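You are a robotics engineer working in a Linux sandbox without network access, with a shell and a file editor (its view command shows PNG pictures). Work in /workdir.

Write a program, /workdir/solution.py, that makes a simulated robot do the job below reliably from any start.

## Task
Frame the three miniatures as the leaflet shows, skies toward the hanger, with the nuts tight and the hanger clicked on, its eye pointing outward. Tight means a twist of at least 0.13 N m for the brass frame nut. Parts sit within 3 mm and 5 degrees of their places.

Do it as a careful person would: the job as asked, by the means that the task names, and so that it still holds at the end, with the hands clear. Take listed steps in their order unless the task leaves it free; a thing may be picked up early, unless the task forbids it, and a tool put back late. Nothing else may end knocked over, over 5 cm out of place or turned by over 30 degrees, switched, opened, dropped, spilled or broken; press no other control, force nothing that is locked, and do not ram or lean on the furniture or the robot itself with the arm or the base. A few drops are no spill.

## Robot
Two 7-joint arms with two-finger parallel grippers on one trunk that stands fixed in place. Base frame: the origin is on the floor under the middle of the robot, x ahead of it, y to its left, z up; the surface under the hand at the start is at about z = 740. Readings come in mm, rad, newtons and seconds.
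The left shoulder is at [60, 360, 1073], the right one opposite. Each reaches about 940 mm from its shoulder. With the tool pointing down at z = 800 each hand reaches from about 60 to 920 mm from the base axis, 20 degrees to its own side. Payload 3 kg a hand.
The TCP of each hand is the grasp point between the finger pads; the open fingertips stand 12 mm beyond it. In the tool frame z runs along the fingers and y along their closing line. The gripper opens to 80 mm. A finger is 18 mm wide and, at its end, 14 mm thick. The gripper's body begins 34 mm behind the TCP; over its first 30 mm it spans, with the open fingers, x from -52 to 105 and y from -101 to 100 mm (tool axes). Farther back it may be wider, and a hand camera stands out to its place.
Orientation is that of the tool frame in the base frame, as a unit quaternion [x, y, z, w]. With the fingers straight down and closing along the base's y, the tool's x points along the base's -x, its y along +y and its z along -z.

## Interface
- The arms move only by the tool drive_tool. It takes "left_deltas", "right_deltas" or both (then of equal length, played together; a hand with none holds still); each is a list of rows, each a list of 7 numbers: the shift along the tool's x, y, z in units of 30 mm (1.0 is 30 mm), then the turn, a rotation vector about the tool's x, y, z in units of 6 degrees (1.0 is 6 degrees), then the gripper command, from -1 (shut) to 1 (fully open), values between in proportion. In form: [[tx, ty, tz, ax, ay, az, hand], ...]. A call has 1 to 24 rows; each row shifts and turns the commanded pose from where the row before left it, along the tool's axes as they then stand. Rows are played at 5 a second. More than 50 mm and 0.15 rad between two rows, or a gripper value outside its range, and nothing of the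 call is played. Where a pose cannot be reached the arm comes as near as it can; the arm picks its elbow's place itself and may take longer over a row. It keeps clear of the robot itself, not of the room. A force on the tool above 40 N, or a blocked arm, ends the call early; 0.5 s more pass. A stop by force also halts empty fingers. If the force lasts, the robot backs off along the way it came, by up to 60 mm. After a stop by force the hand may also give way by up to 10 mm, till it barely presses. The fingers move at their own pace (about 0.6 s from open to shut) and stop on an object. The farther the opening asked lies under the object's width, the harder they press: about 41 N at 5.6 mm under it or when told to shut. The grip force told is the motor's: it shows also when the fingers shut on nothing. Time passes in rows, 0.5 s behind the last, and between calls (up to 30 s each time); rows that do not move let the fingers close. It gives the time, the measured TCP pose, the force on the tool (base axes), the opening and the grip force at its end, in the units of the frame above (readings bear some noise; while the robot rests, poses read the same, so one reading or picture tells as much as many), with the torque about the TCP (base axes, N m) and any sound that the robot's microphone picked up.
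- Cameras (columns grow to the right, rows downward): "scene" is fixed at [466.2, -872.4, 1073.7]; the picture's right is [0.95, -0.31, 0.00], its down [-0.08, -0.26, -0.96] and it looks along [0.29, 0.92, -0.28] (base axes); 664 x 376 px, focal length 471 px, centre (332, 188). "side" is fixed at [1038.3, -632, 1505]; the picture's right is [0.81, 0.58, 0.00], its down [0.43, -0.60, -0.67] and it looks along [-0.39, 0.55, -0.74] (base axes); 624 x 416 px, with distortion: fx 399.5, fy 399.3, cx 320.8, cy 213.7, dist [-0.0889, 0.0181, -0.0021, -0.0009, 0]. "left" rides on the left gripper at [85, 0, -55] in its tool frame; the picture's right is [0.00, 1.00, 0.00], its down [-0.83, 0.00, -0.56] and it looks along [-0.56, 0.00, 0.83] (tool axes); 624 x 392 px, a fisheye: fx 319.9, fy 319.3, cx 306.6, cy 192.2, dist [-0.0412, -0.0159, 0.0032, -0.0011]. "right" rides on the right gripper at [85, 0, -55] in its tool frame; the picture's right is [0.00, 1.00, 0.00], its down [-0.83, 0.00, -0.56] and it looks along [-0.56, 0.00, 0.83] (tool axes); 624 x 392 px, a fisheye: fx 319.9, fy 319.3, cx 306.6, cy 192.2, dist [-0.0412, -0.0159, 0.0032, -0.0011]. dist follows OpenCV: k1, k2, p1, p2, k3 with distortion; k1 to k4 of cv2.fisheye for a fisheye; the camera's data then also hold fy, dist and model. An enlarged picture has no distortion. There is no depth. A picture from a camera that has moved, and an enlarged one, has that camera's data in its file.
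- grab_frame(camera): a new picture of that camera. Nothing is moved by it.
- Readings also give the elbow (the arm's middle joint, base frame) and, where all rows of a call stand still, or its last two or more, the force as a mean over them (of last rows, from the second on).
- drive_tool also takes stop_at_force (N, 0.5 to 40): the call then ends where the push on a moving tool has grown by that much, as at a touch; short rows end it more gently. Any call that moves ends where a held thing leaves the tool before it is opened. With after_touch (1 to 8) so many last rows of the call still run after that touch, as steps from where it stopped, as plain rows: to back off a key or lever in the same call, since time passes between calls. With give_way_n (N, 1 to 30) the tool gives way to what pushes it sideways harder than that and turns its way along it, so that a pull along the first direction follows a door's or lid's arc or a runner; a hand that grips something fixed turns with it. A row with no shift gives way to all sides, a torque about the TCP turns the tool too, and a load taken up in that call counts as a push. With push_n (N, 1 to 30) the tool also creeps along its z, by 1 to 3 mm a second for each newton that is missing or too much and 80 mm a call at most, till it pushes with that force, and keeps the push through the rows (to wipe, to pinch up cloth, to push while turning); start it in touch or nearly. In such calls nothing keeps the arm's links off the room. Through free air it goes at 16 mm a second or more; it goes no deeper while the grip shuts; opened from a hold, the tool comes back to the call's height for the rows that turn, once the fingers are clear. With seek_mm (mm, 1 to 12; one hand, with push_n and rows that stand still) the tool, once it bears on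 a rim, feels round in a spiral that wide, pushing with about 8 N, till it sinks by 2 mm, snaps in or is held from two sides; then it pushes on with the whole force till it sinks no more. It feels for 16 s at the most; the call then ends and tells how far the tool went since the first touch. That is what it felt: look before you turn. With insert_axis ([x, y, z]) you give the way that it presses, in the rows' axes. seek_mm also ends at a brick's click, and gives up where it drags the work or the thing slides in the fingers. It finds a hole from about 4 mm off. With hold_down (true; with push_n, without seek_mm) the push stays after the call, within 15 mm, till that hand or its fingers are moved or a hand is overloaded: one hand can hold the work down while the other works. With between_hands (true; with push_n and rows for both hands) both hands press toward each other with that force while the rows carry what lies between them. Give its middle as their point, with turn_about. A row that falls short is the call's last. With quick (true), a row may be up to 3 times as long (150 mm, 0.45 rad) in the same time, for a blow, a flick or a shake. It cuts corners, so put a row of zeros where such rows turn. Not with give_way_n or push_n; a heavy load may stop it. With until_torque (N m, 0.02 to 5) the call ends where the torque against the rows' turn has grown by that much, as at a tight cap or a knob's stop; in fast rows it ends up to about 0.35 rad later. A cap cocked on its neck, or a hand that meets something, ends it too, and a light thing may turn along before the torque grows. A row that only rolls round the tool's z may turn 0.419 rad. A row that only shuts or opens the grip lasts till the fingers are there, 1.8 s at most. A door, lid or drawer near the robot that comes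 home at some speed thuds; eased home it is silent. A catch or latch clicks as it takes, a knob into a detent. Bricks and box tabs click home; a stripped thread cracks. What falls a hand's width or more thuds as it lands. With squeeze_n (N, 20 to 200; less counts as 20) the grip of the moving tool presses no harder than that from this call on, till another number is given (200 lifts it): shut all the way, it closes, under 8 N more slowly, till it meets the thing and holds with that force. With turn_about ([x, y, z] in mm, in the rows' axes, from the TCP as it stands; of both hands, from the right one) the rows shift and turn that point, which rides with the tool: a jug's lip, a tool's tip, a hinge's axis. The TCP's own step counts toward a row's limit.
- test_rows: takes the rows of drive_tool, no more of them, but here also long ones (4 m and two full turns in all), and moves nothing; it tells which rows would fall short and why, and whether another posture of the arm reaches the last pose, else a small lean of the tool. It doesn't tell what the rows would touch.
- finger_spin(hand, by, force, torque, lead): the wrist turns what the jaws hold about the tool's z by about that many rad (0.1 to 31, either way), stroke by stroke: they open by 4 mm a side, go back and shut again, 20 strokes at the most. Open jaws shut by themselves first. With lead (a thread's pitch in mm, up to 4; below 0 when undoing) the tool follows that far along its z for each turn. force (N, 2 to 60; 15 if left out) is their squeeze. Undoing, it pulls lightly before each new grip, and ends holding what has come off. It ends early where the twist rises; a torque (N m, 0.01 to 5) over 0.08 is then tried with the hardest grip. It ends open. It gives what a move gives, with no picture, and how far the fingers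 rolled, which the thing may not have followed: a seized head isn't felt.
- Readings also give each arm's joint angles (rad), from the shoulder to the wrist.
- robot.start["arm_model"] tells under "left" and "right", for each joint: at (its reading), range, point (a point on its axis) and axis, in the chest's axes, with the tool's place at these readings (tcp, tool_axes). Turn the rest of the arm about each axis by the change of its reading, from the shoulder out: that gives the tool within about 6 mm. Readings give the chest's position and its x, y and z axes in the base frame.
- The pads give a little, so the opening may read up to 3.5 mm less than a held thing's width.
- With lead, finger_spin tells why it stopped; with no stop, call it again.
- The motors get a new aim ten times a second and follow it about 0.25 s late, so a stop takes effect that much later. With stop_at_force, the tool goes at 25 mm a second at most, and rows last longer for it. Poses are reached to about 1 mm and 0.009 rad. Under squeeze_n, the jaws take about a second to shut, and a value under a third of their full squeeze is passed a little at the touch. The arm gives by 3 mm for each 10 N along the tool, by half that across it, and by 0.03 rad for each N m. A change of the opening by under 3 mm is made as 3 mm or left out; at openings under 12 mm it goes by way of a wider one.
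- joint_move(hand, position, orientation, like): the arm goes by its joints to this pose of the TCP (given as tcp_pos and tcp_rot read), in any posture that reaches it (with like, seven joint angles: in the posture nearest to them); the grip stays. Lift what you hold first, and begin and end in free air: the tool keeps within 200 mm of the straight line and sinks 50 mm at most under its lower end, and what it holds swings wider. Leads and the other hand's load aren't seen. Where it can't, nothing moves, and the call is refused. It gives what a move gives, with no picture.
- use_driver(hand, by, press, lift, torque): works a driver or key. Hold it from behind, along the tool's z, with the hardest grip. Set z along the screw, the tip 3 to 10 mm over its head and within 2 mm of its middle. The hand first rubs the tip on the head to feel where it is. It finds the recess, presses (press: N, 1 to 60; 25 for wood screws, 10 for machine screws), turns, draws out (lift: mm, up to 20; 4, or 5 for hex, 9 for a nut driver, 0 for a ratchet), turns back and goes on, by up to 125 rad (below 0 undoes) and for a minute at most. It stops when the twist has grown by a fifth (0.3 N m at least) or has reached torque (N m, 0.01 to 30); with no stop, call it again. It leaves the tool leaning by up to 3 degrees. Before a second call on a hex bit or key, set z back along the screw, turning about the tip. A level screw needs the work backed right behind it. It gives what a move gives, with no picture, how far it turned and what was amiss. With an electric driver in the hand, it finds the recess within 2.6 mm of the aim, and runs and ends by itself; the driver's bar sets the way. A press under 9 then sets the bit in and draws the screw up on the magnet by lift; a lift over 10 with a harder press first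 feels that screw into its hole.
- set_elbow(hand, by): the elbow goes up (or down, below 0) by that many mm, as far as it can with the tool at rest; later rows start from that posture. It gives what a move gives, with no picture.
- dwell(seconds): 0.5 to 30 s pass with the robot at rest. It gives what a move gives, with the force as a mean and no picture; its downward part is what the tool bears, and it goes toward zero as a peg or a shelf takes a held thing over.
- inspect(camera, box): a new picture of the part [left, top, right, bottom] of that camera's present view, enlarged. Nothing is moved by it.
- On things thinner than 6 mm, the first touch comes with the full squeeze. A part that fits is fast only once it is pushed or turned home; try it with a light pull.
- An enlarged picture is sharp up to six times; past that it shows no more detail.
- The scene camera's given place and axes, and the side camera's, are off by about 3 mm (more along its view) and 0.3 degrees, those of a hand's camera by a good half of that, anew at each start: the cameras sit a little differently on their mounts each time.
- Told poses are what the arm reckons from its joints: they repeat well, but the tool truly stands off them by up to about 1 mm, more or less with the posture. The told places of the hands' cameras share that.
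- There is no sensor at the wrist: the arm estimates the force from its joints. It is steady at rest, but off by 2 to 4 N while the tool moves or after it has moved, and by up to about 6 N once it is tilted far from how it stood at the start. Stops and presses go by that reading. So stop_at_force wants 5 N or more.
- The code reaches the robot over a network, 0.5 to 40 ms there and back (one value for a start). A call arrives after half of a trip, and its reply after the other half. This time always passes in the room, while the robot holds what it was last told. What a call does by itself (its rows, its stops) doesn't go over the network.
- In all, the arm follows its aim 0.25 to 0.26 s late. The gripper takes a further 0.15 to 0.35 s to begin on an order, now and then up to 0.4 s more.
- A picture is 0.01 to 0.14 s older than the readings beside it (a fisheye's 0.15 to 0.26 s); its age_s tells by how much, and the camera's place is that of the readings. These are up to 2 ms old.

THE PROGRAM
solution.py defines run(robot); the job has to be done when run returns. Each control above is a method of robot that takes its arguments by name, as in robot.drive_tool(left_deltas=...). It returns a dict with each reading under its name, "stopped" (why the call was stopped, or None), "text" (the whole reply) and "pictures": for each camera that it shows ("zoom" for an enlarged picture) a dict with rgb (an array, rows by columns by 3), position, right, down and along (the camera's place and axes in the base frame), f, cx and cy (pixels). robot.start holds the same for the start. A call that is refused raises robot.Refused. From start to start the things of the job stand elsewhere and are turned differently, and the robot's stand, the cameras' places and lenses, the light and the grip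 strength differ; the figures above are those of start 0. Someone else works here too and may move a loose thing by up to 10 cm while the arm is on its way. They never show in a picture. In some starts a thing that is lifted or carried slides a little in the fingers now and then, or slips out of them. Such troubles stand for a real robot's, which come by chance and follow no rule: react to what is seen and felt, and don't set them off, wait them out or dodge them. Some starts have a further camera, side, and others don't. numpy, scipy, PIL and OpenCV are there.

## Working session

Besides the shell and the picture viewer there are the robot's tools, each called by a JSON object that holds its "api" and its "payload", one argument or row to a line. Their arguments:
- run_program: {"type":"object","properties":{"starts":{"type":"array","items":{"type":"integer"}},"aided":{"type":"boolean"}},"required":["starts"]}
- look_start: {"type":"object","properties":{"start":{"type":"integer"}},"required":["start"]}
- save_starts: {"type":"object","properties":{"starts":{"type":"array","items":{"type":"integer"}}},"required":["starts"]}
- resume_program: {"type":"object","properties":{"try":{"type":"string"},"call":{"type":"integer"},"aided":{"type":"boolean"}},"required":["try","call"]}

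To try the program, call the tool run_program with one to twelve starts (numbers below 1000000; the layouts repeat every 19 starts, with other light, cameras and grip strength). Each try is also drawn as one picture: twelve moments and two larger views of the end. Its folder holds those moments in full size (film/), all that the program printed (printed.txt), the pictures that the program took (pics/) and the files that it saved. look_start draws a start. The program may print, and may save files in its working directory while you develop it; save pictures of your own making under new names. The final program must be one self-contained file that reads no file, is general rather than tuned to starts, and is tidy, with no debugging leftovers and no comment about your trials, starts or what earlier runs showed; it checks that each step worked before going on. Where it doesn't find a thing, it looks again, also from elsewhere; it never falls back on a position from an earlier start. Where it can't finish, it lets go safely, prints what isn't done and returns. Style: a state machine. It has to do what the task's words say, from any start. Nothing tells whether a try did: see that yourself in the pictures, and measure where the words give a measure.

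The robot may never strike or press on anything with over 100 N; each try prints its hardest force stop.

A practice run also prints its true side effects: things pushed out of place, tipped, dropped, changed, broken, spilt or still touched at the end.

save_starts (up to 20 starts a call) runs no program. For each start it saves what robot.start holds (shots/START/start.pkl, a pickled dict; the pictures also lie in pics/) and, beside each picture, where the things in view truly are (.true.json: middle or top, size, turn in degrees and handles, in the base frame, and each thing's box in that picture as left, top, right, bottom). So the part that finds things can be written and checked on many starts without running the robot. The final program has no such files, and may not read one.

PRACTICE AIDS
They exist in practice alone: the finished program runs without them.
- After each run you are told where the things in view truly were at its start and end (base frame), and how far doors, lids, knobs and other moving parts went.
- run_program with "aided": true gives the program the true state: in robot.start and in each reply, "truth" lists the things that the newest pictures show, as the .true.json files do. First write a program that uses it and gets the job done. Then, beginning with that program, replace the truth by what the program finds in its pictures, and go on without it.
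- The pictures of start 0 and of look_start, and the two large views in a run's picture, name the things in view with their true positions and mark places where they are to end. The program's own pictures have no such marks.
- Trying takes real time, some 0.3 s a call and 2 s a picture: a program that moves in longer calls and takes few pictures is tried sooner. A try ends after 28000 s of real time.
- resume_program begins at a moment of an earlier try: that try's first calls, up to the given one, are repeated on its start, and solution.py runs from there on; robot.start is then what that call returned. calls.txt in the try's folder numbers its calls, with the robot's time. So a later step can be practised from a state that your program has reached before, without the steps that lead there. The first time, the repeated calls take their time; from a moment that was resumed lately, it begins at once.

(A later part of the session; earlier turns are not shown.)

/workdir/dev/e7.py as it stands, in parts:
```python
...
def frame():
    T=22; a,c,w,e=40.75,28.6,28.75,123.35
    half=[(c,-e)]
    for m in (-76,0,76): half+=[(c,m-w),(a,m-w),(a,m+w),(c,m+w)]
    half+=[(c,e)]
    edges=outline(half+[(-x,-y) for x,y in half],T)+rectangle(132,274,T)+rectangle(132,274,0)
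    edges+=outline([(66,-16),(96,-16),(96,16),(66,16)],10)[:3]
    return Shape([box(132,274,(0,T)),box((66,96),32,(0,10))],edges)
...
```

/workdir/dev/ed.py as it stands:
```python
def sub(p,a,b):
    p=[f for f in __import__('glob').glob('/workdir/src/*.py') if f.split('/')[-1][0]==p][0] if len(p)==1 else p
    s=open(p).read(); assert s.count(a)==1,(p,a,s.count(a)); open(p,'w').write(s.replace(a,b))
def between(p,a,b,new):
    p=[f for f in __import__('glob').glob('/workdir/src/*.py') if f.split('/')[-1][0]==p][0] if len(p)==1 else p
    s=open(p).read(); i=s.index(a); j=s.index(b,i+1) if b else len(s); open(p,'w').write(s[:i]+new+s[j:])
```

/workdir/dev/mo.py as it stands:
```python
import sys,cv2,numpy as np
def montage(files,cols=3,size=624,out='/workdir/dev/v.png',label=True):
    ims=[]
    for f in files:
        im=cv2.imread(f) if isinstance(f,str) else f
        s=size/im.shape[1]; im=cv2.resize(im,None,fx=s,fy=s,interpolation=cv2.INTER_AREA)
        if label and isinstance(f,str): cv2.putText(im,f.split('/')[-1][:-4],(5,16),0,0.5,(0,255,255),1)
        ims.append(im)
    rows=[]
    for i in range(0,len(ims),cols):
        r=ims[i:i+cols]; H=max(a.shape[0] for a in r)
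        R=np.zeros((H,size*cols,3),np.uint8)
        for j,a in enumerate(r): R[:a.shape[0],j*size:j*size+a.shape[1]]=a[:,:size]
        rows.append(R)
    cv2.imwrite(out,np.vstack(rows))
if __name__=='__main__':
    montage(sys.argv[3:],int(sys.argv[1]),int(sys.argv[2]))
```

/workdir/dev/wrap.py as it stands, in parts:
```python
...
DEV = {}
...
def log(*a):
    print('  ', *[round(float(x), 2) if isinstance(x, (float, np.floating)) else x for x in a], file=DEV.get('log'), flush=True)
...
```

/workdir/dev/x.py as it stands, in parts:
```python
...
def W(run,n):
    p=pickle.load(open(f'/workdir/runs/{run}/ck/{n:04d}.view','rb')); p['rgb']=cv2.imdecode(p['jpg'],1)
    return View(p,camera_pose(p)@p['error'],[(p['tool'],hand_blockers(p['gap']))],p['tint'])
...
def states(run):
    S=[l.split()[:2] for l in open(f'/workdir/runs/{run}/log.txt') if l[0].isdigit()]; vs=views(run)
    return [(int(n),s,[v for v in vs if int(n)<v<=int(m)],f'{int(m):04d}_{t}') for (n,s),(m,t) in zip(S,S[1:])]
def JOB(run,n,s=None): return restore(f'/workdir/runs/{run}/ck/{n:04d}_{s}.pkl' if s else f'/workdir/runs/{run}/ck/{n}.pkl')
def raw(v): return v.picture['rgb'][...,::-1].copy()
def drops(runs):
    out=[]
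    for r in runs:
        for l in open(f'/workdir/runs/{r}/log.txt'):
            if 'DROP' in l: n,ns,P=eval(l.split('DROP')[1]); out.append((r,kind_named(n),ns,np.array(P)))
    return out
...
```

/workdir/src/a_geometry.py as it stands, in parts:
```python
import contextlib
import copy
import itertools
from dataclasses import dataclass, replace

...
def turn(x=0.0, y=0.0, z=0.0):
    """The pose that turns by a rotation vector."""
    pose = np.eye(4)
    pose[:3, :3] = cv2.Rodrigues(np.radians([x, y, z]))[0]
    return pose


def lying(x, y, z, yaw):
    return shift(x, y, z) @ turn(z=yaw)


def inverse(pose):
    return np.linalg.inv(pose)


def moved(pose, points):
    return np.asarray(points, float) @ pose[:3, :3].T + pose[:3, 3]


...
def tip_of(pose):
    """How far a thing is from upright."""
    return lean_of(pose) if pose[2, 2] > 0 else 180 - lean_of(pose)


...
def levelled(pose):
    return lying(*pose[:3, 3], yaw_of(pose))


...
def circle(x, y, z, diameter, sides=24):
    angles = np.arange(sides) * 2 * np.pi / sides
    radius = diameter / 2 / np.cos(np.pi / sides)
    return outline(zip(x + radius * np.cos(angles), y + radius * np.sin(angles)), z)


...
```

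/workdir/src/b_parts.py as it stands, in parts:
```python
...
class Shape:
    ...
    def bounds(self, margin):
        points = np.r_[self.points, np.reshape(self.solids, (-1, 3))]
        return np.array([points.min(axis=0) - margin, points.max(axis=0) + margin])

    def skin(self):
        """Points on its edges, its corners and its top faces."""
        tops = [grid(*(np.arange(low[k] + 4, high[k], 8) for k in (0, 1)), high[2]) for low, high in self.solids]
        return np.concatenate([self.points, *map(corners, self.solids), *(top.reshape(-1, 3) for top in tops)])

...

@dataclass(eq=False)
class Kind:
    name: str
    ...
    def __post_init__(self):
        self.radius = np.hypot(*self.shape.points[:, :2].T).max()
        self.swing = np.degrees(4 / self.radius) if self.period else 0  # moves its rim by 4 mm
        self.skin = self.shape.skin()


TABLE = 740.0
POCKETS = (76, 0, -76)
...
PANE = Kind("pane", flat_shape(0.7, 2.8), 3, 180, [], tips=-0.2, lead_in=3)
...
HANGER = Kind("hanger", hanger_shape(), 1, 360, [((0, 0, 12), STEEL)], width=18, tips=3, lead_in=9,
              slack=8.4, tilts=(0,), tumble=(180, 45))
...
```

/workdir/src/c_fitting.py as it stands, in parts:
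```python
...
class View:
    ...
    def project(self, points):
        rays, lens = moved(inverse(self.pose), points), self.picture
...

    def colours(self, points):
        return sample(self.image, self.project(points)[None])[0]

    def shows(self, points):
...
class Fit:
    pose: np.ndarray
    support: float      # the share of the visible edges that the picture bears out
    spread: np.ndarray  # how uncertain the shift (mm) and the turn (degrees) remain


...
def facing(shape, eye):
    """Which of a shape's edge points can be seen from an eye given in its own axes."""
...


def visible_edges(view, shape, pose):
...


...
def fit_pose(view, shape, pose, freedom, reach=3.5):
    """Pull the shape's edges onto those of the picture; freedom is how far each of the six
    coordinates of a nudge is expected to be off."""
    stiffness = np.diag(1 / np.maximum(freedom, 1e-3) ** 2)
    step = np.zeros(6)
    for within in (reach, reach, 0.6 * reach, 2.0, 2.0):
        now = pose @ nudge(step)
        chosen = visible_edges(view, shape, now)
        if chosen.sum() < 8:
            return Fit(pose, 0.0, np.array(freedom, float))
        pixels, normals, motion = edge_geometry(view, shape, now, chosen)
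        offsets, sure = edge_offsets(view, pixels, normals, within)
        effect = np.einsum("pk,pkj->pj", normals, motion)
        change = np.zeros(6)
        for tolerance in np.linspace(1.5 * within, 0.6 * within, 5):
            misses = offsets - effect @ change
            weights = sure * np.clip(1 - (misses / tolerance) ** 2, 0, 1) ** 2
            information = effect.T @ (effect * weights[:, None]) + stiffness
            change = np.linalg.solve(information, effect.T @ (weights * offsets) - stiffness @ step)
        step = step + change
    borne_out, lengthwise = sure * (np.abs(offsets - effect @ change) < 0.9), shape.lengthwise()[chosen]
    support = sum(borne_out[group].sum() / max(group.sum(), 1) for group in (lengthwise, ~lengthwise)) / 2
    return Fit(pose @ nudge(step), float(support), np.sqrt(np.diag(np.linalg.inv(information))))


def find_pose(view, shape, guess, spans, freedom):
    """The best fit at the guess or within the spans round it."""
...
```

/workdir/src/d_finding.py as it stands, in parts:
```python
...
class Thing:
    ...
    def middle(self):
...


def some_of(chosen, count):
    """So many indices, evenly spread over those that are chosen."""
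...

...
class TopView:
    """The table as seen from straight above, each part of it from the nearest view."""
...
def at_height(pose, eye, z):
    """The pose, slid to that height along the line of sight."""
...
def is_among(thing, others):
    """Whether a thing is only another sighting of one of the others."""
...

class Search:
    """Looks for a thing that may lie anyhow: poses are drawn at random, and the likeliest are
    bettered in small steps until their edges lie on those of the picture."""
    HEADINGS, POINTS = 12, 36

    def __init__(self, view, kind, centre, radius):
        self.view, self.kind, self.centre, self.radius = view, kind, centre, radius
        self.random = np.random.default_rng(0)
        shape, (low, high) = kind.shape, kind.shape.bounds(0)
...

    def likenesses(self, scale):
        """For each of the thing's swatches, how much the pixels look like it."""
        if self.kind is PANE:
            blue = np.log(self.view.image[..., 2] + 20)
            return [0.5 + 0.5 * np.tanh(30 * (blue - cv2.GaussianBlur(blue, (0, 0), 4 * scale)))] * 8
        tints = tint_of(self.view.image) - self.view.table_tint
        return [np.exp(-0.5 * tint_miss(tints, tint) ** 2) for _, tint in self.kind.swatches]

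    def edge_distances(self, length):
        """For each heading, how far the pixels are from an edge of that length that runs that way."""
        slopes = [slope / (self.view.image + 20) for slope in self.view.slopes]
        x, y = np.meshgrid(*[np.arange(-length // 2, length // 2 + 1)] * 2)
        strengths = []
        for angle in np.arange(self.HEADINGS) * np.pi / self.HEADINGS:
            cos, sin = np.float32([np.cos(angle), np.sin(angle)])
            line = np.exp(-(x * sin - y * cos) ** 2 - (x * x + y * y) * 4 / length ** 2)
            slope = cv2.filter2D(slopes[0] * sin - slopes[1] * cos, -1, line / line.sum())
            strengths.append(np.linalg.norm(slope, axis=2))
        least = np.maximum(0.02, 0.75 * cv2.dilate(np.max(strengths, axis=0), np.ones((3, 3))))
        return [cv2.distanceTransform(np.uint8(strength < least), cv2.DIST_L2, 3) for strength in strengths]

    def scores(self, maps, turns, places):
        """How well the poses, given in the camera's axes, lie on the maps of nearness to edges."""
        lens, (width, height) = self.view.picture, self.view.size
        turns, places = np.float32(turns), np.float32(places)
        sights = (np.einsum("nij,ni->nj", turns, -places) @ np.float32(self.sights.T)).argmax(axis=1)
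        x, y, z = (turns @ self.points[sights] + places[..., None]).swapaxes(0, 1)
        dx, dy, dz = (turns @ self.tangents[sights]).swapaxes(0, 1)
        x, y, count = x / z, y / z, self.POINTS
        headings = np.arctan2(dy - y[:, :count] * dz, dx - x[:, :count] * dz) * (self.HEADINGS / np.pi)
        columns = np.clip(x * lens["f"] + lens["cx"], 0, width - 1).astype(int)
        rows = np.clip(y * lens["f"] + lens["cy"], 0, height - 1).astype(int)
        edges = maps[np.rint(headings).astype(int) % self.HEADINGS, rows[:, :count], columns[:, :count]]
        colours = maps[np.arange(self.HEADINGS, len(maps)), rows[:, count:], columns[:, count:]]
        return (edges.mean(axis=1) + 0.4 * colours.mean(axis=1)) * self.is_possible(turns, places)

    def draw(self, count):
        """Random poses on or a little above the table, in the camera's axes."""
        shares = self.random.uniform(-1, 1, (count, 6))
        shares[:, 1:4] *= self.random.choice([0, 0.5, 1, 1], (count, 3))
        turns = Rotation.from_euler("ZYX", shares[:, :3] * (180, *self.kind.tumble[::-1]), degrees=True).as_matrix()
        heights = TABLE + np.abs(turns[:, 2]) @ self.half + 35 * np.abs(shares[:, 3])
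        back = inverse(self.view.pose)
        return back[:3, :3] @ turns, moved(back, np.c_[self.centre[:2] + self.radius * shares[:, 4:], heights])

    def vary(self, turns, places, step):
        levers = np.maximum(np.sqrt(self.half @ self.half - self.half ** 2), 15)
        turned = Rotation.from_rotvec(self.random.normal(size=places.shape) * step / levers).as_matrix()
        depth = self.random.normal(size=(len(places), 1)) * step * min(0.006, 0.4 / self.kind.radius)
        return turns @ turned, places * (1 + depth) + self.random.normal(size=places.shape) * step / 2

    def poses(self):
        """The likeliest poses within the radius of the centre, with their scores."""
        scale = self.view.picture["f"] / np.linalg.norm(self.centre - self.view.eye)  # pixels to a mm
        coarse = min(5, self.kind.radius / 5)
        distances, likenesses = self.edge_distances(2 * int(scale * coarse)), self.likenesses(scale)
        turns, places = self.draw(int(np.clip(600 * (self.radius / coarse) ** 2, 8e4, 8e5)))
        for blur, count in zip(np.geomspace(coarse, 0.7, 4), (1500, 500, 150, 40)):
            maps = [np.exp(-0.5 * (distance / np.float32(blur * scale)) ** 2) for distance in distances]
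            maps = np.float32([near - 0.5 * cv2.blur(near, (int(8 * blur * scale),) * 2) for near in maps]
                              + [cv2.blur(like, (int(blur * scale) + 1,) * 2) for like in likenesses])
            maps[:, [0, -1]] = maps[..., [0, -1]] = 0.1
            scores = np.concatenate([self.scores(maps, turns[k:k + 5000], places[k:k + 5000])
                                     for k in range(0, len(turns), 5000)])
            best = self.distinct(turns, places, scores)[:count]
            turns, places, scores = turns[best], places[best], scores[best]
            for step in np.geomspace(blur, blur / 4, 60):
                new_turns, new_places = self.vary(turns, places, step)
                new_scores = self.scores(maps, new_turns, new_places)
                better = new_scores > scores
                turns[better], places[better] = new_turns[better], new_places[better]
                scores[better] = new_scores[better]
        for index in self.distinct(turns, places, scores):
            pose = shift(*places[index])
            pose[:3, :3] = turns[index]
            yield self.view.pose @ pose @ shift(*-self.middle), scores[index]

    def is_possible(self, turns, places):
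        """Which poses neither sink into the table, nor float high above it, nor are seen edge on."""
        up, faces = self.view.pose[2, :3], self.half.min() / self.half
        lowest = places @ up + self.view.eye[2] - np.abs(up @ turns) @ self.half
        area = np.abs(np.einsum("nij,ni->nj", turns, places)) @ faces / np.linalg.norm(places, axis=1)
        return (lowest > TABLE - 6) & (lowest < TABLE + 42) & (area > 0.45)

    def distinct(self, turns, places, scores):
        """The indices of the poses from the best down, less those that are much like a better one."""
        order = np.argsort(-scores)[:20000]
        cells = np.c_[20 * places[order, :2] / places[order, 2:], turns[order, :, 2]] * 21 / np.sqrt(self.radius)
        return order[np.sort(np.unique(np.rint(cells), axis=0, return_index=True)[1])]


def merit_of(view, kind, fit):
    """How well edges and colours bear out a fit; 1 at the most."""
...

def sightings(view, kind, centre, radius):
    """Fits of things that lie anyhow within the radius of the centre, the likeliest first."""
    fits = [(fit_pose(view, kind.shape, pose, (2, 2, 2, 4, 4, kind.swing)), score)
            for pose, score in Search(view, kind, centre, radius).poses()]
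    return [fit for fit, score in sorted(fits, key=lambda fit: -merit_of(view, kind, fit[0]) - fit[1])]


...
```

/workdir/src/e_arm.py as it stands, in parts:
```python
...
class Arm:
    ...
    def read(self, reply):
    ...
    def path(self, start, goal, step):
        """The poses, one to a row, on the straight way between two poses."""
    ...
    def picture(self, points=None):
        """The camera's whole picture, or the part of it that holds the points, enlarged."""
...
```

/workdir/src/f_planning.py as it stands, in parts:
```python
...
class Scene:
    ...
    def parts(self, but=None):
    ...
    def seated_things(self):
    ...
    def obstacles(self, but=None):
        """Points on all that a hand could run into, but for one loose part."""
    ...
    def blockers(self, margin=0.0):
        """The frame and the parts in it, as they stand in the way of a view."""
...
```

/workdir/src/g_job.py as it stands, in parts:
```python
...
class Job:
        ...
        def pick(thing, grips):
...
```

View /workdir/dev/v.png

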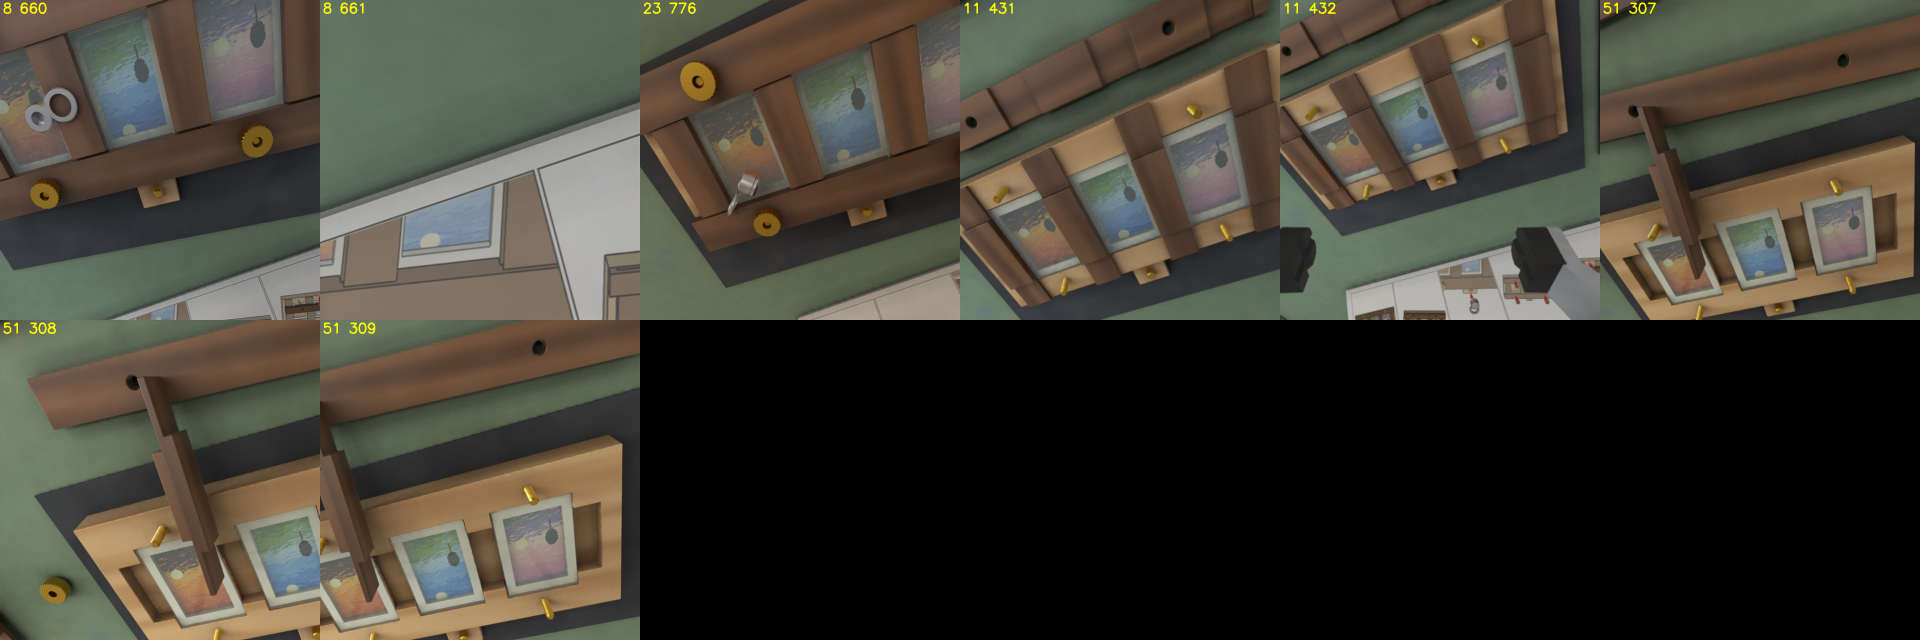

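```bash
cd /workdir && export OMP_NUM_THREADS=1 && cp -r src dev/src_019 && cat > dev/mkdrops.py <<'E'
exec(open('/workdir/dev/x.py').read())
out=[]
for d in sorted(glob.glob('/workdir/runs/019_*')):
    r=os.path.basename(d); S=states(r); n=0; slips=[]
    for l in open(d+'/log.txt'):
        if l[0].isdigit(): n+=1
        elif 'slipped out' in l: slips.append(n-1)
    for i in slips:
        if i+2>=len(S) or S[i+2][1]!='seek': continue
        j=JOB(r,S[i+1][3]); pose=None
        for k in range(i+3,len(S)):
            if S[k][1] in('shove','draw_frame','tick_off'): break
            if S[k][1]=='grasp':
                p=JOB(r,S[k-1][3]).pick
                if p.thing.kind is j.lost.kind and p.thing.astray: pose=p.thing.pose
                break
        if pose is None and S[k][1]=='shove': pose=JOB(r,S[k-1][3]).pick.thing.pose
        v=W(r,S[i+2][2][0]); mid=None if pose is None else Thing(j.lost.kind,pose).middle
        T=[x for x in v.picture.get('truth') or [] if j.lost.kind.name.split()[0] in x['name'] and all(np.hypot(*(t.middle-x['centre'])[:2])>8 for t in j.scene.parts() if t.kind is j.lost.kind)]
        T=sorted(T,key=lambda x:np.hypot(*(j.lost.middle-x['centre'])[:2]))[:1]
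        if T: mid=np.array(T[0]['centre'])
        out.append(dict(run=r,ck=S[i+1][3],n=S[i+2][2][0],more=S[i+2][2][1:],kind=j.lost.kind.name,mid=mid,tilt=T[0]['tilt'] if T else None if pose is None else round(tip_of(pose))))
        print(len(out)-1,r[9:],out[-1]['n'],j.lost.kind.name[:4],None if mid is None else np.round(moved(inverse(j.scene.frame.pose),mid)).astype(int).tolist(),out[-1]['tilt'],None if mid is None else round(np.hypot(*(mid-j.lost.middle)[:2])),end=' | ')
pickle.dump(out,open('/workdir/dev/drops.pkl','wb'))
E
python3 dev/mkdrops.py; cat dev/wrap.py
```

```text
0 11 35 pink [-35, 225, 15] 0 72 | 1 11 69 blue [0, 0, 12] 0 1 | 2 11 120 spac [-73, 139, 16] 21 71 | 3 11 221 spac [-6, -63, 24] 0 14 | 4 11 391 bar [-188, -220, 7] 0 1 | 5 11 431 rail [-100, 1, 3] 180 100 | 6 12 73 oran [-13, 75, 31] 21 72 | 7 12 146 spac [-27, -2, 23] 3 80 | 8 12 223 pane [13, 96, 31] 22 91 | 9 14 53 blue [-13, 50, 29] 20 52 | 10 14 422 spac [-44, 79, 24] 0 91 | 11 14 672 rail [0, 0, 32] 0 0 | 12 14 789 nut [-96, -98, 5] 173 51 | 13 14 896 nut [95, -113, 7] 0 56 | 14 14 987 hang [20, -96, 35] 28 54 | 15 21 48 nut None None None | 16 21 240 pane [-7, 39, 22] 0 37 | 17 21 394 bar [1, 114, 21] 0 0 | 18 21 428 bar [28, 230, 5] 0 72 | 19 21 462 bar [161, 340, 8] 0 35 | 20 21 514 bar [11, 300, 4] 0 79 | 21 21 669 nut [50, -76, 46] 0 1 | 22 21 742 nut [147, 149, 5] 0 7 | 23 21 861 hang [90, 99, 4] 0 72 | 24 23 74 oran [-16, 72, 32] 21 68 | 25 23 210 pane [0, -76, 20] 0 0 | 26 23 276 bar [1, 113, 21] 0 1 | 27 23 367 bar [18, -58, 29] 1 28 | 28 23 454 rail [-140, 14, 2] 0 90 | 29 23 493 nut [-174, -169, 4] 0 77 | 30 23 562 nut [-38, -91, 40] 0 83 | 31 23 631 nut [78, -253, 6] 0 70 | 32 23 710 nut [43, -261, 5] 0 77 | 33 23 776 hang None None None | 34 45 73 oran [-17, 37, 23] 7 61 |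 35 45 170 pane [0, 79, 21] 3 2 | 36 45 399 bar [8, -156, 10] 57 43 | 37 45 468 bar [38, -184, 8] 57 59 | 38 45 520 bar [-196, -187, 6] 0 8 | 39 45 645 nut [-49, -20, 40] 0 69 | 40 45 699 nut [-20, -76, 28] 0 73 | 41 45 819 nut [60, -208, 4] 0 134 | 42 45 883 hang [-157, -125, 2] 0 1 | 43 51 69 oran [-52, 310, 13] 0 46 | 44 51 83 oran [-14, 41, 23] 7 90 | 45 51 120 spac [1, 77, 17] 0 1 | 46 51 153 spac [-54, 104, 34] 22 90 | 47 51 247 pane [1, 1, 20] 0 1 | 48 51 307 bar [-75, -45, 33] 89 66 | 49 54 157 pane [38, 177, 8] 14 43 | 50 54 209 pane [73, 165, 7] 11 9 | 51 54 287 pane [29, 135, 22] 0 34 | 52 54 368 bar [1, 114, 22] 0 1 | 53 54 428 bar [0, 39, 22] 0 2 | 54 54 543 nut [-120, -143, 5] 0 43 | 55 54 559 nut [-99, -77, 6] 0 59 | 56 54 610 nut [-78, -34, 5] 0 88 | 57 54 806 nut [-117, 24, 4] 0 69 | 58 6 36 pink [0, 76, 11] 0 1 | 59 6 69 blue [0, 0, 12] 0 1 | 60 6 103 oran [-22, 110, 24] 0 79 | 61 6 140 spac [-1, 76, 16] 0 0 | 62 6 172 spac [-67, 121, 18] 22 83 | 63 6 198 spac [-115, 13, 12] 177 28 | 64 6 236 spac [-1, -76, 17] 0 1 | 65 6 336 pane [6, 31, 22] 0 32 | 66 8 51 blue [-36, 177, 12] 19 77 | 67 8 179 spac [-1, 1, 17] 0 2 | 68 8 335 bar [63, -222, 6] 0 98 | 69 8 461 nut [27, -116, 39] 0 46 | 70 8 515 nut [-98, -268, 5] 0 1 | 71 8 593 nut [-53, 57, 39] 0 19 | 72 8 660 hang None None None | 

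# ---- practice wrapper
import pickle, time, os, lzma, traceback
np.set_printoptions(precision=2, suppress=True, linewidth=200)
def kind_named(n): return [k for k in KINDS if k.name == n][0]
class _P(pickle.Pickler):
    def persistent_id(s, o):
        if isinstance(o, Kind): return ('kind', o.name)
        if isinstance(o, Proxy): return ('robot', 0)
        if isinstance(o, type) and globals().get(o.__name__) is o and o.__name__ in ('Job','Arm','Scene','Planner','Thing','Load','Pick','Grip','Step','Fit'): return ('cls', o.__name__)
class _U(pickle.Unpickler):
    def persistent_load(s, p): return kind_named(p[1]) if p[0] == 'kind' else globals()[p[1]] if p[0] == 'cls' else DEV.get('robot')
DEV = {}
class Proxy:
    def __init__(s, r): s.r = r; s.start = s.last = r.start; s.Refused = r.Refused; s.n = 0
    def __getattr__(s, name):
        def call(**kw):
            s.n += 1; rep = getattr(s.r, name)(**kw)
            if rep.get('truth'): DEV['truth'] = rep['truth']
            if 'left_tcp_pos' not in rep: return rep
            s.last = rep
            ex = ' | '.join(l for l in s.last['text'].split('\n') if not l.startswith(('left_', 'right_', 'chest', 'time:', 'left joints', 'right joints')))
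            h = kw.get('hand') or kw.get('camera') or ('left' if 'left_deltas' in kw else 'right')
            if h in ('left', 'right'): print(s.n, name, h, s.last[h + '_tcp_pos'], s.last[h + '_ft_force'], s.last[h + '_torque'], s.last[h + '_finger_gap'], 'q', np.round(np.degrees(s.last[h + '_joint angles'][:3])).astype(int).tolist(), ex[:300], file=DEV['calls'], flush=True)
            return s.last
        return call
def log(*a):
    print('  ', *[round(float(x), 2) if isinstance(x, (float, np.floating)) else x for x in a], file=DEV.get('log'), flush=True)
def checkpoint(job, state):
    n = DEV['robot'].n
    print(f'{n} {state.__name__} [{20 - len(job.steps)}] t={DEV["robot"].last["time"]:.0f} real={time.time() - DEV["t0"]:.0f}', file=DEV['log'], flush=True)
    room = job.scene.room; lens = [a.lens for a in job.arms]
    for a in job.arms: a.lens = {**a.lens, 'rgb': np.zeros((*a.lens['rgb'].shape[:2], 0))}
    clutter, job.scene.clutter = job.scene.clutter, None
    if room is not None: job.scene.room = cv2.imencode('.png', np.minimum(room, 40).astype(np.uint8))[1]
    with open(f'ck/{n:04d}_{state.__name__}.pkl', 'wb') as f: _P(f).dump(job)
    job.scene.room, job.scene.clutter = room, clutter
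    if 'hook' in globals(): hook(job, state)
def restore(path):
    job = _U(open(path, 'rb')).load()
    if job.scene.room is not None: job.scene.room = cv2.imdecode(job.scene.room, 0).astype(np.float32)
    if job.scene.room is not None: job.scene.clutter = TopView.points[::4, ::4][job.scene.room[::4, ::4] == 0] - (0, 0, 2)
    return job
_picture = Arm.picture
def _pic(s, points=None):
    p = _picture(s, points)
    pickle.dump(dict({k: v for k, v in p.items() if k != 'rgb'}, tool=s.pose, gap=s.gap, hand=s.name, mount=s.mount, error=s.mount_error, tint=s.table_tint, truth=DEV.get('truth'),
                     jpg=cv2.imencode('.webp', p['rgb'], [cv2.IMWRITE_WEBP_QUALITY, 101])[1]), open(f'ck/{DEV["robot"].n:04d}.view', 'wb'))
    return p
Arm.picture = _pic
def run(robot):
    os.makedirs('ck', exist_ok=True)
    DEV.update(robot=Proxy(robot), log=open('log.txt', 'w'), calls=open('log_calls.txt', 'w'), t0=time.time())
    if globals().get('RESUME'):
        job = restore(RESUME); fresh = Job.__new__(Job)
        job.prepare = None; del job.prepare
        Job.prepare = getattr(Job, RESUME.split('/')[-1][5:-4])
        if 'patch' in globals(): patch(job)
    else: job = Job(DEV['robot'])
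    try:
        job.run()
        if 'after' in globals(): after(job)
    except Exception as e:
        traceback.print_exc(file=DEV['log']); print('CRASH', repr(e)[:200])
```

```bash
cd /workdir && export OMP_NUM_THREADS=1 && grep -n "spread\|Fit(" src/*.py && cat > /tmp/e.py <<'E'
exec(open('dev/ed.py').read())
sub('c','''    support: float      # the share of the visible edges that the picture bears out
    spread: np.ndarray  # how uncertain the shift (mm) and the turn (degrees) remain
''','''    support: float     # the share of the visible edges that the picture bears out
    marks: np.ndarray  # the pixel and the normal of each edge point that it bears out
''')
sub('c','Fit(pose, 0.0, np.array(freedom, float))','Fit(pose, 0.0, np.zeros((0, 4)))')
sub('c','np.sqrt(np.diag(np.linalg.inv(information))))','np.c_[pixels, normals][borne_out > 0.5])')
between('d','class Search:','    def likenesses','''def heading_of(dx, dy):
    return np.rint(np.arctan2(dy, dx) * (HEADINGS / np.pi)).astype(int) % HEADINGS


class Backdrop:
    """What the known things account for: the room that they fill, and their edges in a view."""

    def __init__(self, view, things, obstacles):
        self.view, self.things = view, things
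        relief = np.full(TopView.points.shape[:2], TABLE)
        np.maximum.at(relief, TopView.cells(obstacles), obstacles[:, 2])
        self.tops = cv2.dilate(np.maximum(relief, RACK_TOP), np.ones((9, 9)))
        self.floor = cv2.erode(cv2.dilate(relief, np.ones((9, 9))), np.ones((13, 13)))

    @functools.cached_property
    def edges(self):
        """For each heading, the pixels where a known edge runs that way."""
        view, edges = self.view, np.zeros((HEADINGS, *self.view.size[::-1]), np.uint8)
        for thing in self.things:
            spans = np.multiply((7, 7, 0, 0, 0, thing.kind.swing), 0.3 if thing.eye is None else 1)
            fit = find_pose(view, thing.kind.shape, thing.pose, spans, (2, 2, 2, 0.5, 0.5, thing.kind.swing))
            scale = view.scale_at(thing.middle)
            for u, v, across, along in fit.marks if fit.support > 0.5 else ():
                ends = [np.int32((u + way * along + 0.5, v - way * across + 0.5)) for way in (-2 * scale, 2 * scale)]
                for heading in heading_of(along, -across) + np.array([-1, 0, 1]):
                    cv2.line(edges[heading % HEADINGS], *ends, 1, max(4, int(1.3 * scale)))
        return edges

    def doubt(self, kind, fit):
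        """How much speaks against a fit: that it sinks into things, floats, or shows no edges of its own."""
        points = moved(fit.pose, kind.skin)
        cells, leeway = TopView.cells(points), 2 + 2 / self.view.scale_at(points[0]) + 40 / kind.radius
        misplaced = max((self.floor[cells] - points[:, 2]).max(), (points[:, 2] - self.tops[cells]).min()) - leeway
        u, v, across, along = fit.marks.T
        known = self.edges[heading_of(along, -across), np.int32(v + 0.5), np.int32(u + 0.5)].sum() / (len(u) + 1)
        self.last = misplaced, known  # DEV
        return 0.04 * max(0, misplaced) + 0.4 * max(0, known - 0.55)


class Search:
    """Looks for a thing that may lie anyhow: poses are drawn at random, and the likeliest are
    bettered in small steps until their edges lie on those of the picture."""
    POINTS = 36

    def __init__(self, backdrop, kind, centre, radius):
        self.backdrop, self.view, self.kind, self.centre, self.radius = backdrop, backdrop.view, kind, centre, radius
        self.random = np.random.default_rng(0)
        self.tops = cv2.dilate(backdrop.tops, np.ones((int(kind.radius),) * 2))
        shape, (low, high) = kind.shape, kind.shape.bounds(0)
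        self.middle, self.half = (low + high) / 2, (high - low) / 2
        self.sights = Rotation.random(150, 0).apply((0, 0, 1))
        chosen = []
        for sight in self.sights:
            seen, lengthwise = facing(shape, self.middle + 300 * sight), shape.lengthwise()
            groups = [group for group in (seen & lengthwise, seen & ~lengthwise) if group.any()]
            chosen.append(np.concatenate([some_of(group, self.POINTS // len(groups)) for group in groups]))
        patches = [point for point, _ in kind.swatches] or [(x, y, 3) for x, y in
                   ((37, 14), (37, -14), (-37, 14), (-37, -14), (20, 25), (20, -25), (-20, 25), (-20, -25))]
        self.points = np.float32([(np.r_[shape.points[some], patches] - self.middle).T for some in chosen])
        self.tangents = np.float32([shape.tangents[some].T for some in chosen])

''')
between('d','    def edge_distances','    def vary','''    def edge_distances(self, length):
        """For each heading, how far the pixels are from an edge of that length that runs that way:
        from any such edge, and from one that no known thing accounts for."""
        slopes = [slope / (self.view.image + 20) for slope in self.view.slopes]
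        x, y = np.meshgrid(*[np.arange(-length // 2, length // 2 + 1)] * 2)
        strengths = []
        for angle in np.arange(HEADINGS) * np.pi / HEADINGS:
            cos, sin = np.float32([np.cos(angle), np.sin(angle)])
            line = np.exp(-(x * sin - y * cos) ** 2 - (x * x + y * y) * 4 / length ** 2)
            slope = cv2.filter2D(slopes[0] * sin - slopes[1] * cos, -1, line / line.sum())
            strengths.append(np.linalg.norm(slope, axis=2))
        plain = np.uint8(strengths < np.maximum(0.02, 0.75 * cv2.dilate(np.max(strengths, axis=0), np.ones((3, 3)))))
        return np.minimum([[cv2.distanceTransform(layer, cv2.DIST_L2, 3) for layer in layers]
                           for layers in (plain, plain | self.backdrop.edges)], 999)

    def scores(self, maps, turns, places):
        """How well the poses, given in the camera's axes, lie on the maps of nearness to edges."""
        lens, (width, height) = self.view.picture, self.view.size
        turns, places = np.float32(turns), np.float32(places)
        sights = (np.einsum("nij,ni->nj", turns, -places) @ np.float32(self.sights.T)).argmax(axis=1)
        points = turns @ self.points[sights] + places[..., None]
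        (x, y, z), (dx, dy, dz) = points.swapaxes(0, 1), (turns @ self.tangents[sights]).swapaxes(0, 1)
        x, y, count = x / z, y / z, self.POINTS
        headings = heading_of(dx - x[:, :count] * dz, dy - y[:, :count] * dz)
        columns = np.clip(x * lens["f"] + lens["cx"], 0, width - 1).astype(int)
        rows = np.clip(y * lens["f"] + lens["cy"], 0, height - 1).astype(int)
        edges = maps[headings, rows[:, :count], columns[:, :count]]
        colours = maps[np.arange(HEADINGS, len(maps)), rows[:, count:], columns[:, count:]]
        return (edges.mean(axis=1) + 0.4 * colours.mean(axis=1)) - self.doubts(turns, places, points[..., ::6])

    def doubts(self, turns, places, points):
        """How much speaks against poses: that they sink into things, float, or are seen edge on."""
        up, faces = self.view.pose[2, :3], self.half.min() / self.half
        points, middles = moved(self.view.pose, points.swapaxes(1, 2).reshape(-1, 3)), moved(self.view.pose, places)
        sunk = (self.backdrop.floor[TopView.cells(points)] - points[:, 2]).reshape(len(turns), -1).max(axis=1)
        lowest = middles[:, 2] - np.abs(up @ turns) @ self.half
        misplaced = np.max([sunk, TABLE - lowest, lowest - self.tops[TopView.cells(middles)]], axis=0)
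        area = np.abs(np.einsum("nij,ni->nj", turns, places)) @ faces / np.linalg.norm(places, axis=1)
        return 0.03 * np.maximum(0, misplaced - 4) + (area < 0.45)

    def draw(self, count):
        """Random poses on the table or on what lies there, in the camera's axes."""
        shares = self.random.uniform(-1, 1, (count, 6))
        shares[:, 1:4] *= self.random.choice([0, 0.5, 1, 1], (count, 3))
        turns = Rotation.from_euler("ZYX", shares[:, :3] * (180, *self.kind.tumble[::-1]), degrees=True).as_matrix()
        places = self.centre + self.radius * shares[:, :2:-1]
        floor, tops = (heights[TopView.cells(places)] for heights in (self.backdrop.floor, self.tops))
        places[:, 2] = np.maximum(floor + self.half.min(), TABLE + np.abs(turns[:, 2]) @ self.half)
        places[:, 2] += np.minimum(tops - floor, 25) * np.abs(shares[:, 3])
        back = inverse(self.view.pose)
        return back[:3, :3] @ turns, moved(back, places)

''')
sub('d','''        scale = self.view.picture["f"] / np.linalg.norm(self.centre - self.view.eye)  # pixels to a mm
        coarse = min(5, self.kind.radius / 5)
''','''        scale, coarse = self.view.scale_at(self.centre), min(5, self.kind.radius / 5)
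''')
sub('d','''            maps = [np.exp(-0.5 * (distance / np.float32(blur * scale)) ** 2) for distance in distances]
''','''            maps = np.exp(-0.5 * (distances / np.float32(blur * scale)) ** 2)
            maps = np.maximum(0.5 * maps[0], maps[1])
''')
between('d','    def is_possible','    def distinct','')
between('d','def sightings','','''def sightings(backdrop, kind, centre, radius):
    """Things that lie anyhow within the radius of the centre, as (merit, pose), the likeliest first."""
    found = []
    for pose, score in Search(backdrop, kind, centre, radius).poses():
        fit = fit_pose(backdrop.view, kind.shape, pose, (2, 2, 2, 4, 4, kind.swing))
        found.append((score, merit_of(backdrop.view, kind, fit) - backdrop.doubt(kind, fit), fit.pose))
    return [sighting[1:] for sighting in sorted(found, key=lambda sighting: -sum(sighting[:2]))]


def examine(backdrop, thing):
    """How surely a close view shows the thing, and its pose; it may lie on something, or lean on it."""
    view, kind = backdrop.view, thing.kind
    eye = view.eye if thing.eye is None else thing.eye

    def guesses():
        spans = (7, 7, 5, 0, 0, 1.2 * kind.swing)
        yield from ((thing.pose @ turn(z=yaw), spans) for yaw in range(0, 360, 45 if kind is HANGER else 360))
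        yield from ((at_height(thing.pose, eye, z), spans) for z in (TABLE + 2, RACK_TOP))
        yield from ((pose, (2, 2, 5, 0, 0, 0)) for _, pose in sightings(backdrop, kind, thing.middle, 25)[:6])

    best, pose = 0, thing.pose
    for guess, spans in guesses():
        fit = find_pose(view, kind.shape, guess, spans, (3, 3, 2, 3, 3, kind.swing))
        merit = merit_of(view, kind, fit)
        if thing.astray or merit < kind.sure:
            merit -= backdrop.doubt(kind, fit)
        if merit > best + 0.03 and not is_among(Thing(kind, fit.pose), backdrop.things):
            best, pose = merit, fit.pose
        if best > kind.sure:
            break
    log("examine", kind.name, best, (inverse(thing.pose) @ pose)[:3, 3], pose[:3, 3], tip_of(pose))  # DEV
    if kind.radius * np.radians(tip_of(pose)) < 1.2:
        pose = fit_pose(view, kind.shape, levelled(pose), (1, 1, 1, 0, 0, kind.swing)).pose
    return best, pose
''')
sub('d','''@dataclass(eq=False)
class Thing:''','''HEADINGS = 12  # the ways in which an edge may run in a picture


@dataclass(eq=False)
class Thing:''')
sub('c','''    def colours(self, points):''','''    def scale_at(self, point):
        """Pixels to a mm."""
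        return self.picture["f"] / np.linalg.norm(point - self.eye)

    def colours(self, points):''')
sub('a','import copy\n','import copy\nimport functools\n')
sub('b','TABLE = 740.0','TABLE, RACK_TOP = 740.0, 752.0')
sub('b','''        self.skin = self.shape.skin()
''','''        self.skin = self.shape.skin()
        self.sure = 0.88 if self.width == 56 else 0.82  # the merit that a clear sight of it has at least
''')
E
python3 /tmp/e.py; cat > dev/tdrop.py <<'E'
exec(open('/workdir/dev/x.py').read())
D=pickle.load(open('/workdir/dev/drops.pkl','rb'))
def bd(j,v,but=None):
    s=j.scene; v.blockers+=[b for b,t in zip(s.blockers(-1),[s.frame]+s.seated_things()) if t.kind is not PANE] if len(s.blockers())==1+len(s.seated) else s.blockers(-1)
    return Backdrop(v,[s.frame]+s.parts(but),s.obstacles(but))
if __name__=='__main__':
  ims=[]
  for i in eval(sys.argv[1]):
    d=D[i]; j=JOB(d['run'],d['ck']); k=j.lost.kind; v=W(d['run'],d['n']); t=time.time(); b=bd(j,v); b.edges; t1=time.time()-t
    S=[]
    for m,p in sightings(b,k,np.r_[j.lost.middle[:2],TABLE+15],110):
        th=Thing(k,p,v.eye)
        if not is_among(th,j.scene.parts()+[s[1] for s in S]): S.append((m,th))
    print(i,k.name[:4],d['tilt'],[(round(float(m),2),None if d['mid'] is None else round(np.hypot(*(th.middle-d['mid'])[:2])),round(tip_of(th.pose))) for m,th in S[:3]],f'{t1:.0f}+{time.time()-t-t1:.0f}s',flush=True)
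    im=raw(v); im[b.edges.any(0)]//=2
    for (m,th),c in list(zip(S,[(255,0,255),(0,255,255),(255,255,0)]))[::-1]:
        for p in v.project(moved(th.pose,k.shape.points[visible_edges(v,k.shape,th.pose)])): cv2.circle(im,(int(p[0]),int(p[1])),1,c,-1)
    ims.append(im)
  if len(ims)<=8: montage(ims,4,470,out=f'/workdir/dev/v{sys.argv[2] if len(sys.argv)>2 else ""}.png')
E
python3 dev/tdrop.py '[5,8,33,35,48,65,72,25]'
```

```text
src/c_fitting.py:65:    spread: np.ndarray  # how uncertain the shift (mm) and the turn (degrees) remain
src/c_fitting.py:149:            return Fit(pose, 0.0, np.array(freedom, float))
src/c_fitting.py:162:    return Fit(pose @ nudge(step), float(support), np.sqrt(np.diag(np.linalg.inv(information))))
src/d_finding.py:18:    """So many indices, evenly spread over those that are chosen."""
src/g_job.py:431:        log("post", fit.support, (fit.pose - tip)[:3, 3], fit.spread[:3])  # DEV
5 rail 180 [(0.49, 133, 93), (0.34, 128, 9), (0.35, 58, 26)] 3+8s
8 pane 22 [(0.51, 1, 23), (0.55, 101, 6), (0.07, 80, 13)] 2+8s
33 hang None [(0.68, None, 44), (0.63, None, 45), (0.67, None, 46)] 2+8s
35 pane 3 [(0.89, 1, 3), (0.56, 9, 21), (0.42, 105, 44)] 2+7s
48 bar 89 [(0.67, 1, 89), (0.48, 7, 111), (0.42, 14, 111)] 2+8s
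65 pane 0 [(0.4, 28, 10), (0.4, 29, 43), (0.4, 33, 20)] 2+8s
72 hang None [(0.69, None, 48), (0.72, None, 47), (0.69, None, 47)] 2+9s
25 pane 0 [(0.55, 77, 8), (0.0, 63, 6), (-0.11, 19, 8)] 2+8s
```

View /workdir/dev/v.png

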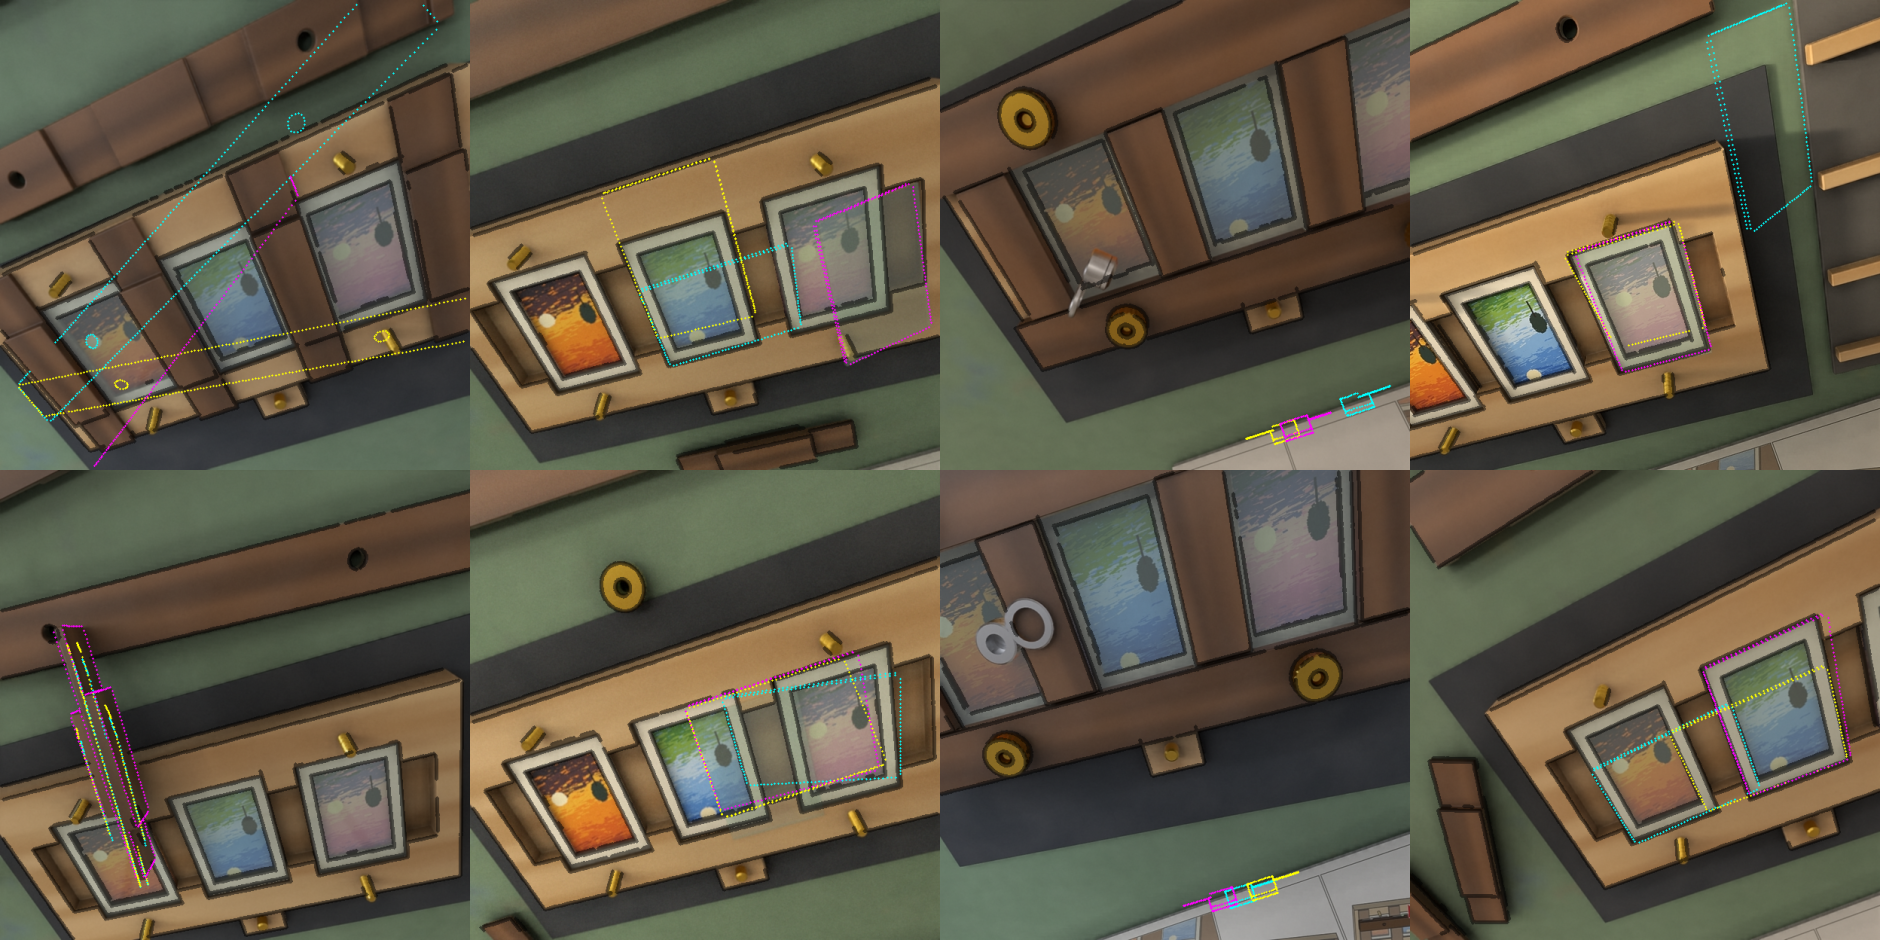

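```bash
cd /workdir && export OMP_NUM_THREADS=1 && cat > /tmp/a.py <<'E'
exec(open('/workdir/dev/x.py').read())
from scipy.optimize import least_squares
P=pickle.load(open('/workdir/dev/panes.pkl','rb'))
top=PANE.shape.points[:,2]>2
C=[(r,n,p) for r,n,p in P if n in(344,358,252,290) and abs(p[2,3]-752)>3]+[x for x in P if abs(x[2][2,3]-752)<2][::8]
for n in (344,342,338,336):
    v=W('019_start6',n); f=find_pose(v,PANE.shape,lying(731,181,764,1),(2,2,0,0,0,2),(1,1,.5,.1,.1,1)); C.append(('019_start6',n,f.pose))
for r,n,pose in C:
    v=W(r,n); rim=PANE.shape.points[top]-(0,0,1.3); inw=np.cross((0,0,1),PANE.shape.tangents[top])*1.7
    ok=v.shows(moved(pose,rim-inw))&v.shows(moved(pose,rim+inw))
    i,o=(v.colours(moved(pose,rim+s))[ok] for s in (inw,-inw))
    t=v.table_tint; base=t[2]/.3+np.array([t[0],0,t[1]])
    f=lambda x:(np.sqrt(x[3]*o**2+(1-x[3])*np.exp(base+x[:3])**2)-i).ravel()
    s=least_squares(lambda x:np.r_[f(x),(x[3]-.7)*100],[.2,.2,.4,.7],loss='cauchy',f_scale=3)
    print(r,n,s.x,'hue',s.x[[0,2]]-s.x[1],np.median(np.abs(f(s.x))).round(1))
E
python3 /tmp/a.py
```

```text
019_start21 344 [0.25 0.22 0.18 0.72] hue [ 0.02 -0.05] 6.2
019_start21 358 [0.07 0.07 0.11 0.24] hue [0.01 0.05] 2.1
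019_start54 252 [0.82 0.73 0.91 0.9 ] hue [0.09 0.18] 4.3
019_start54 290 [0.3  0.21 0.37 0.6 ] hue [0.08 0.16] 1.9
016_start38 183 [0.11 0.05 0.17 0.58] hue [0.05 0.12] 2.3
016_start41 183 [0.15 0.09 0.23 0.58] hue [0.06 0.14] 2.3
016_start55 170 [ 0.04 -0.02  0.11  0.45] hue [0.06 0.13] 2.7
017_start16 162 [0.16 0.09 0.22 0.52] hue [0.07 0.13] 2.0
017_start8 177 [ 0.01 -0.05  0.09  0.52] hue [0.07 0.15] 2.3
019_start14 478 [ 0.   -0.06  0.07  0.5 ] hue [0.07 0.13] 1.5
019_start45 154 [0.4  0.32 0.45 0.57] hue [0.08 0.13] 2.7
019_start54 308 [0.23 0.18 0.32 0.63] hue [0.05 0.14] 2.2
019_start6 344 [0.02 0.12 0.14 0.74] hue [-0.09  0.02] 2.7
019_start6 342 [0.23 0.24 0.31 0.69] hue [-0.02  0.07] 4.1
019_start6 338 [0.28 0.25 0.33 0.67] hue [0.03 0.08] 3.1
019_start6 336 [0.17 0.14 0.21 0.66] hue [0.03 0.07] 3.3
```

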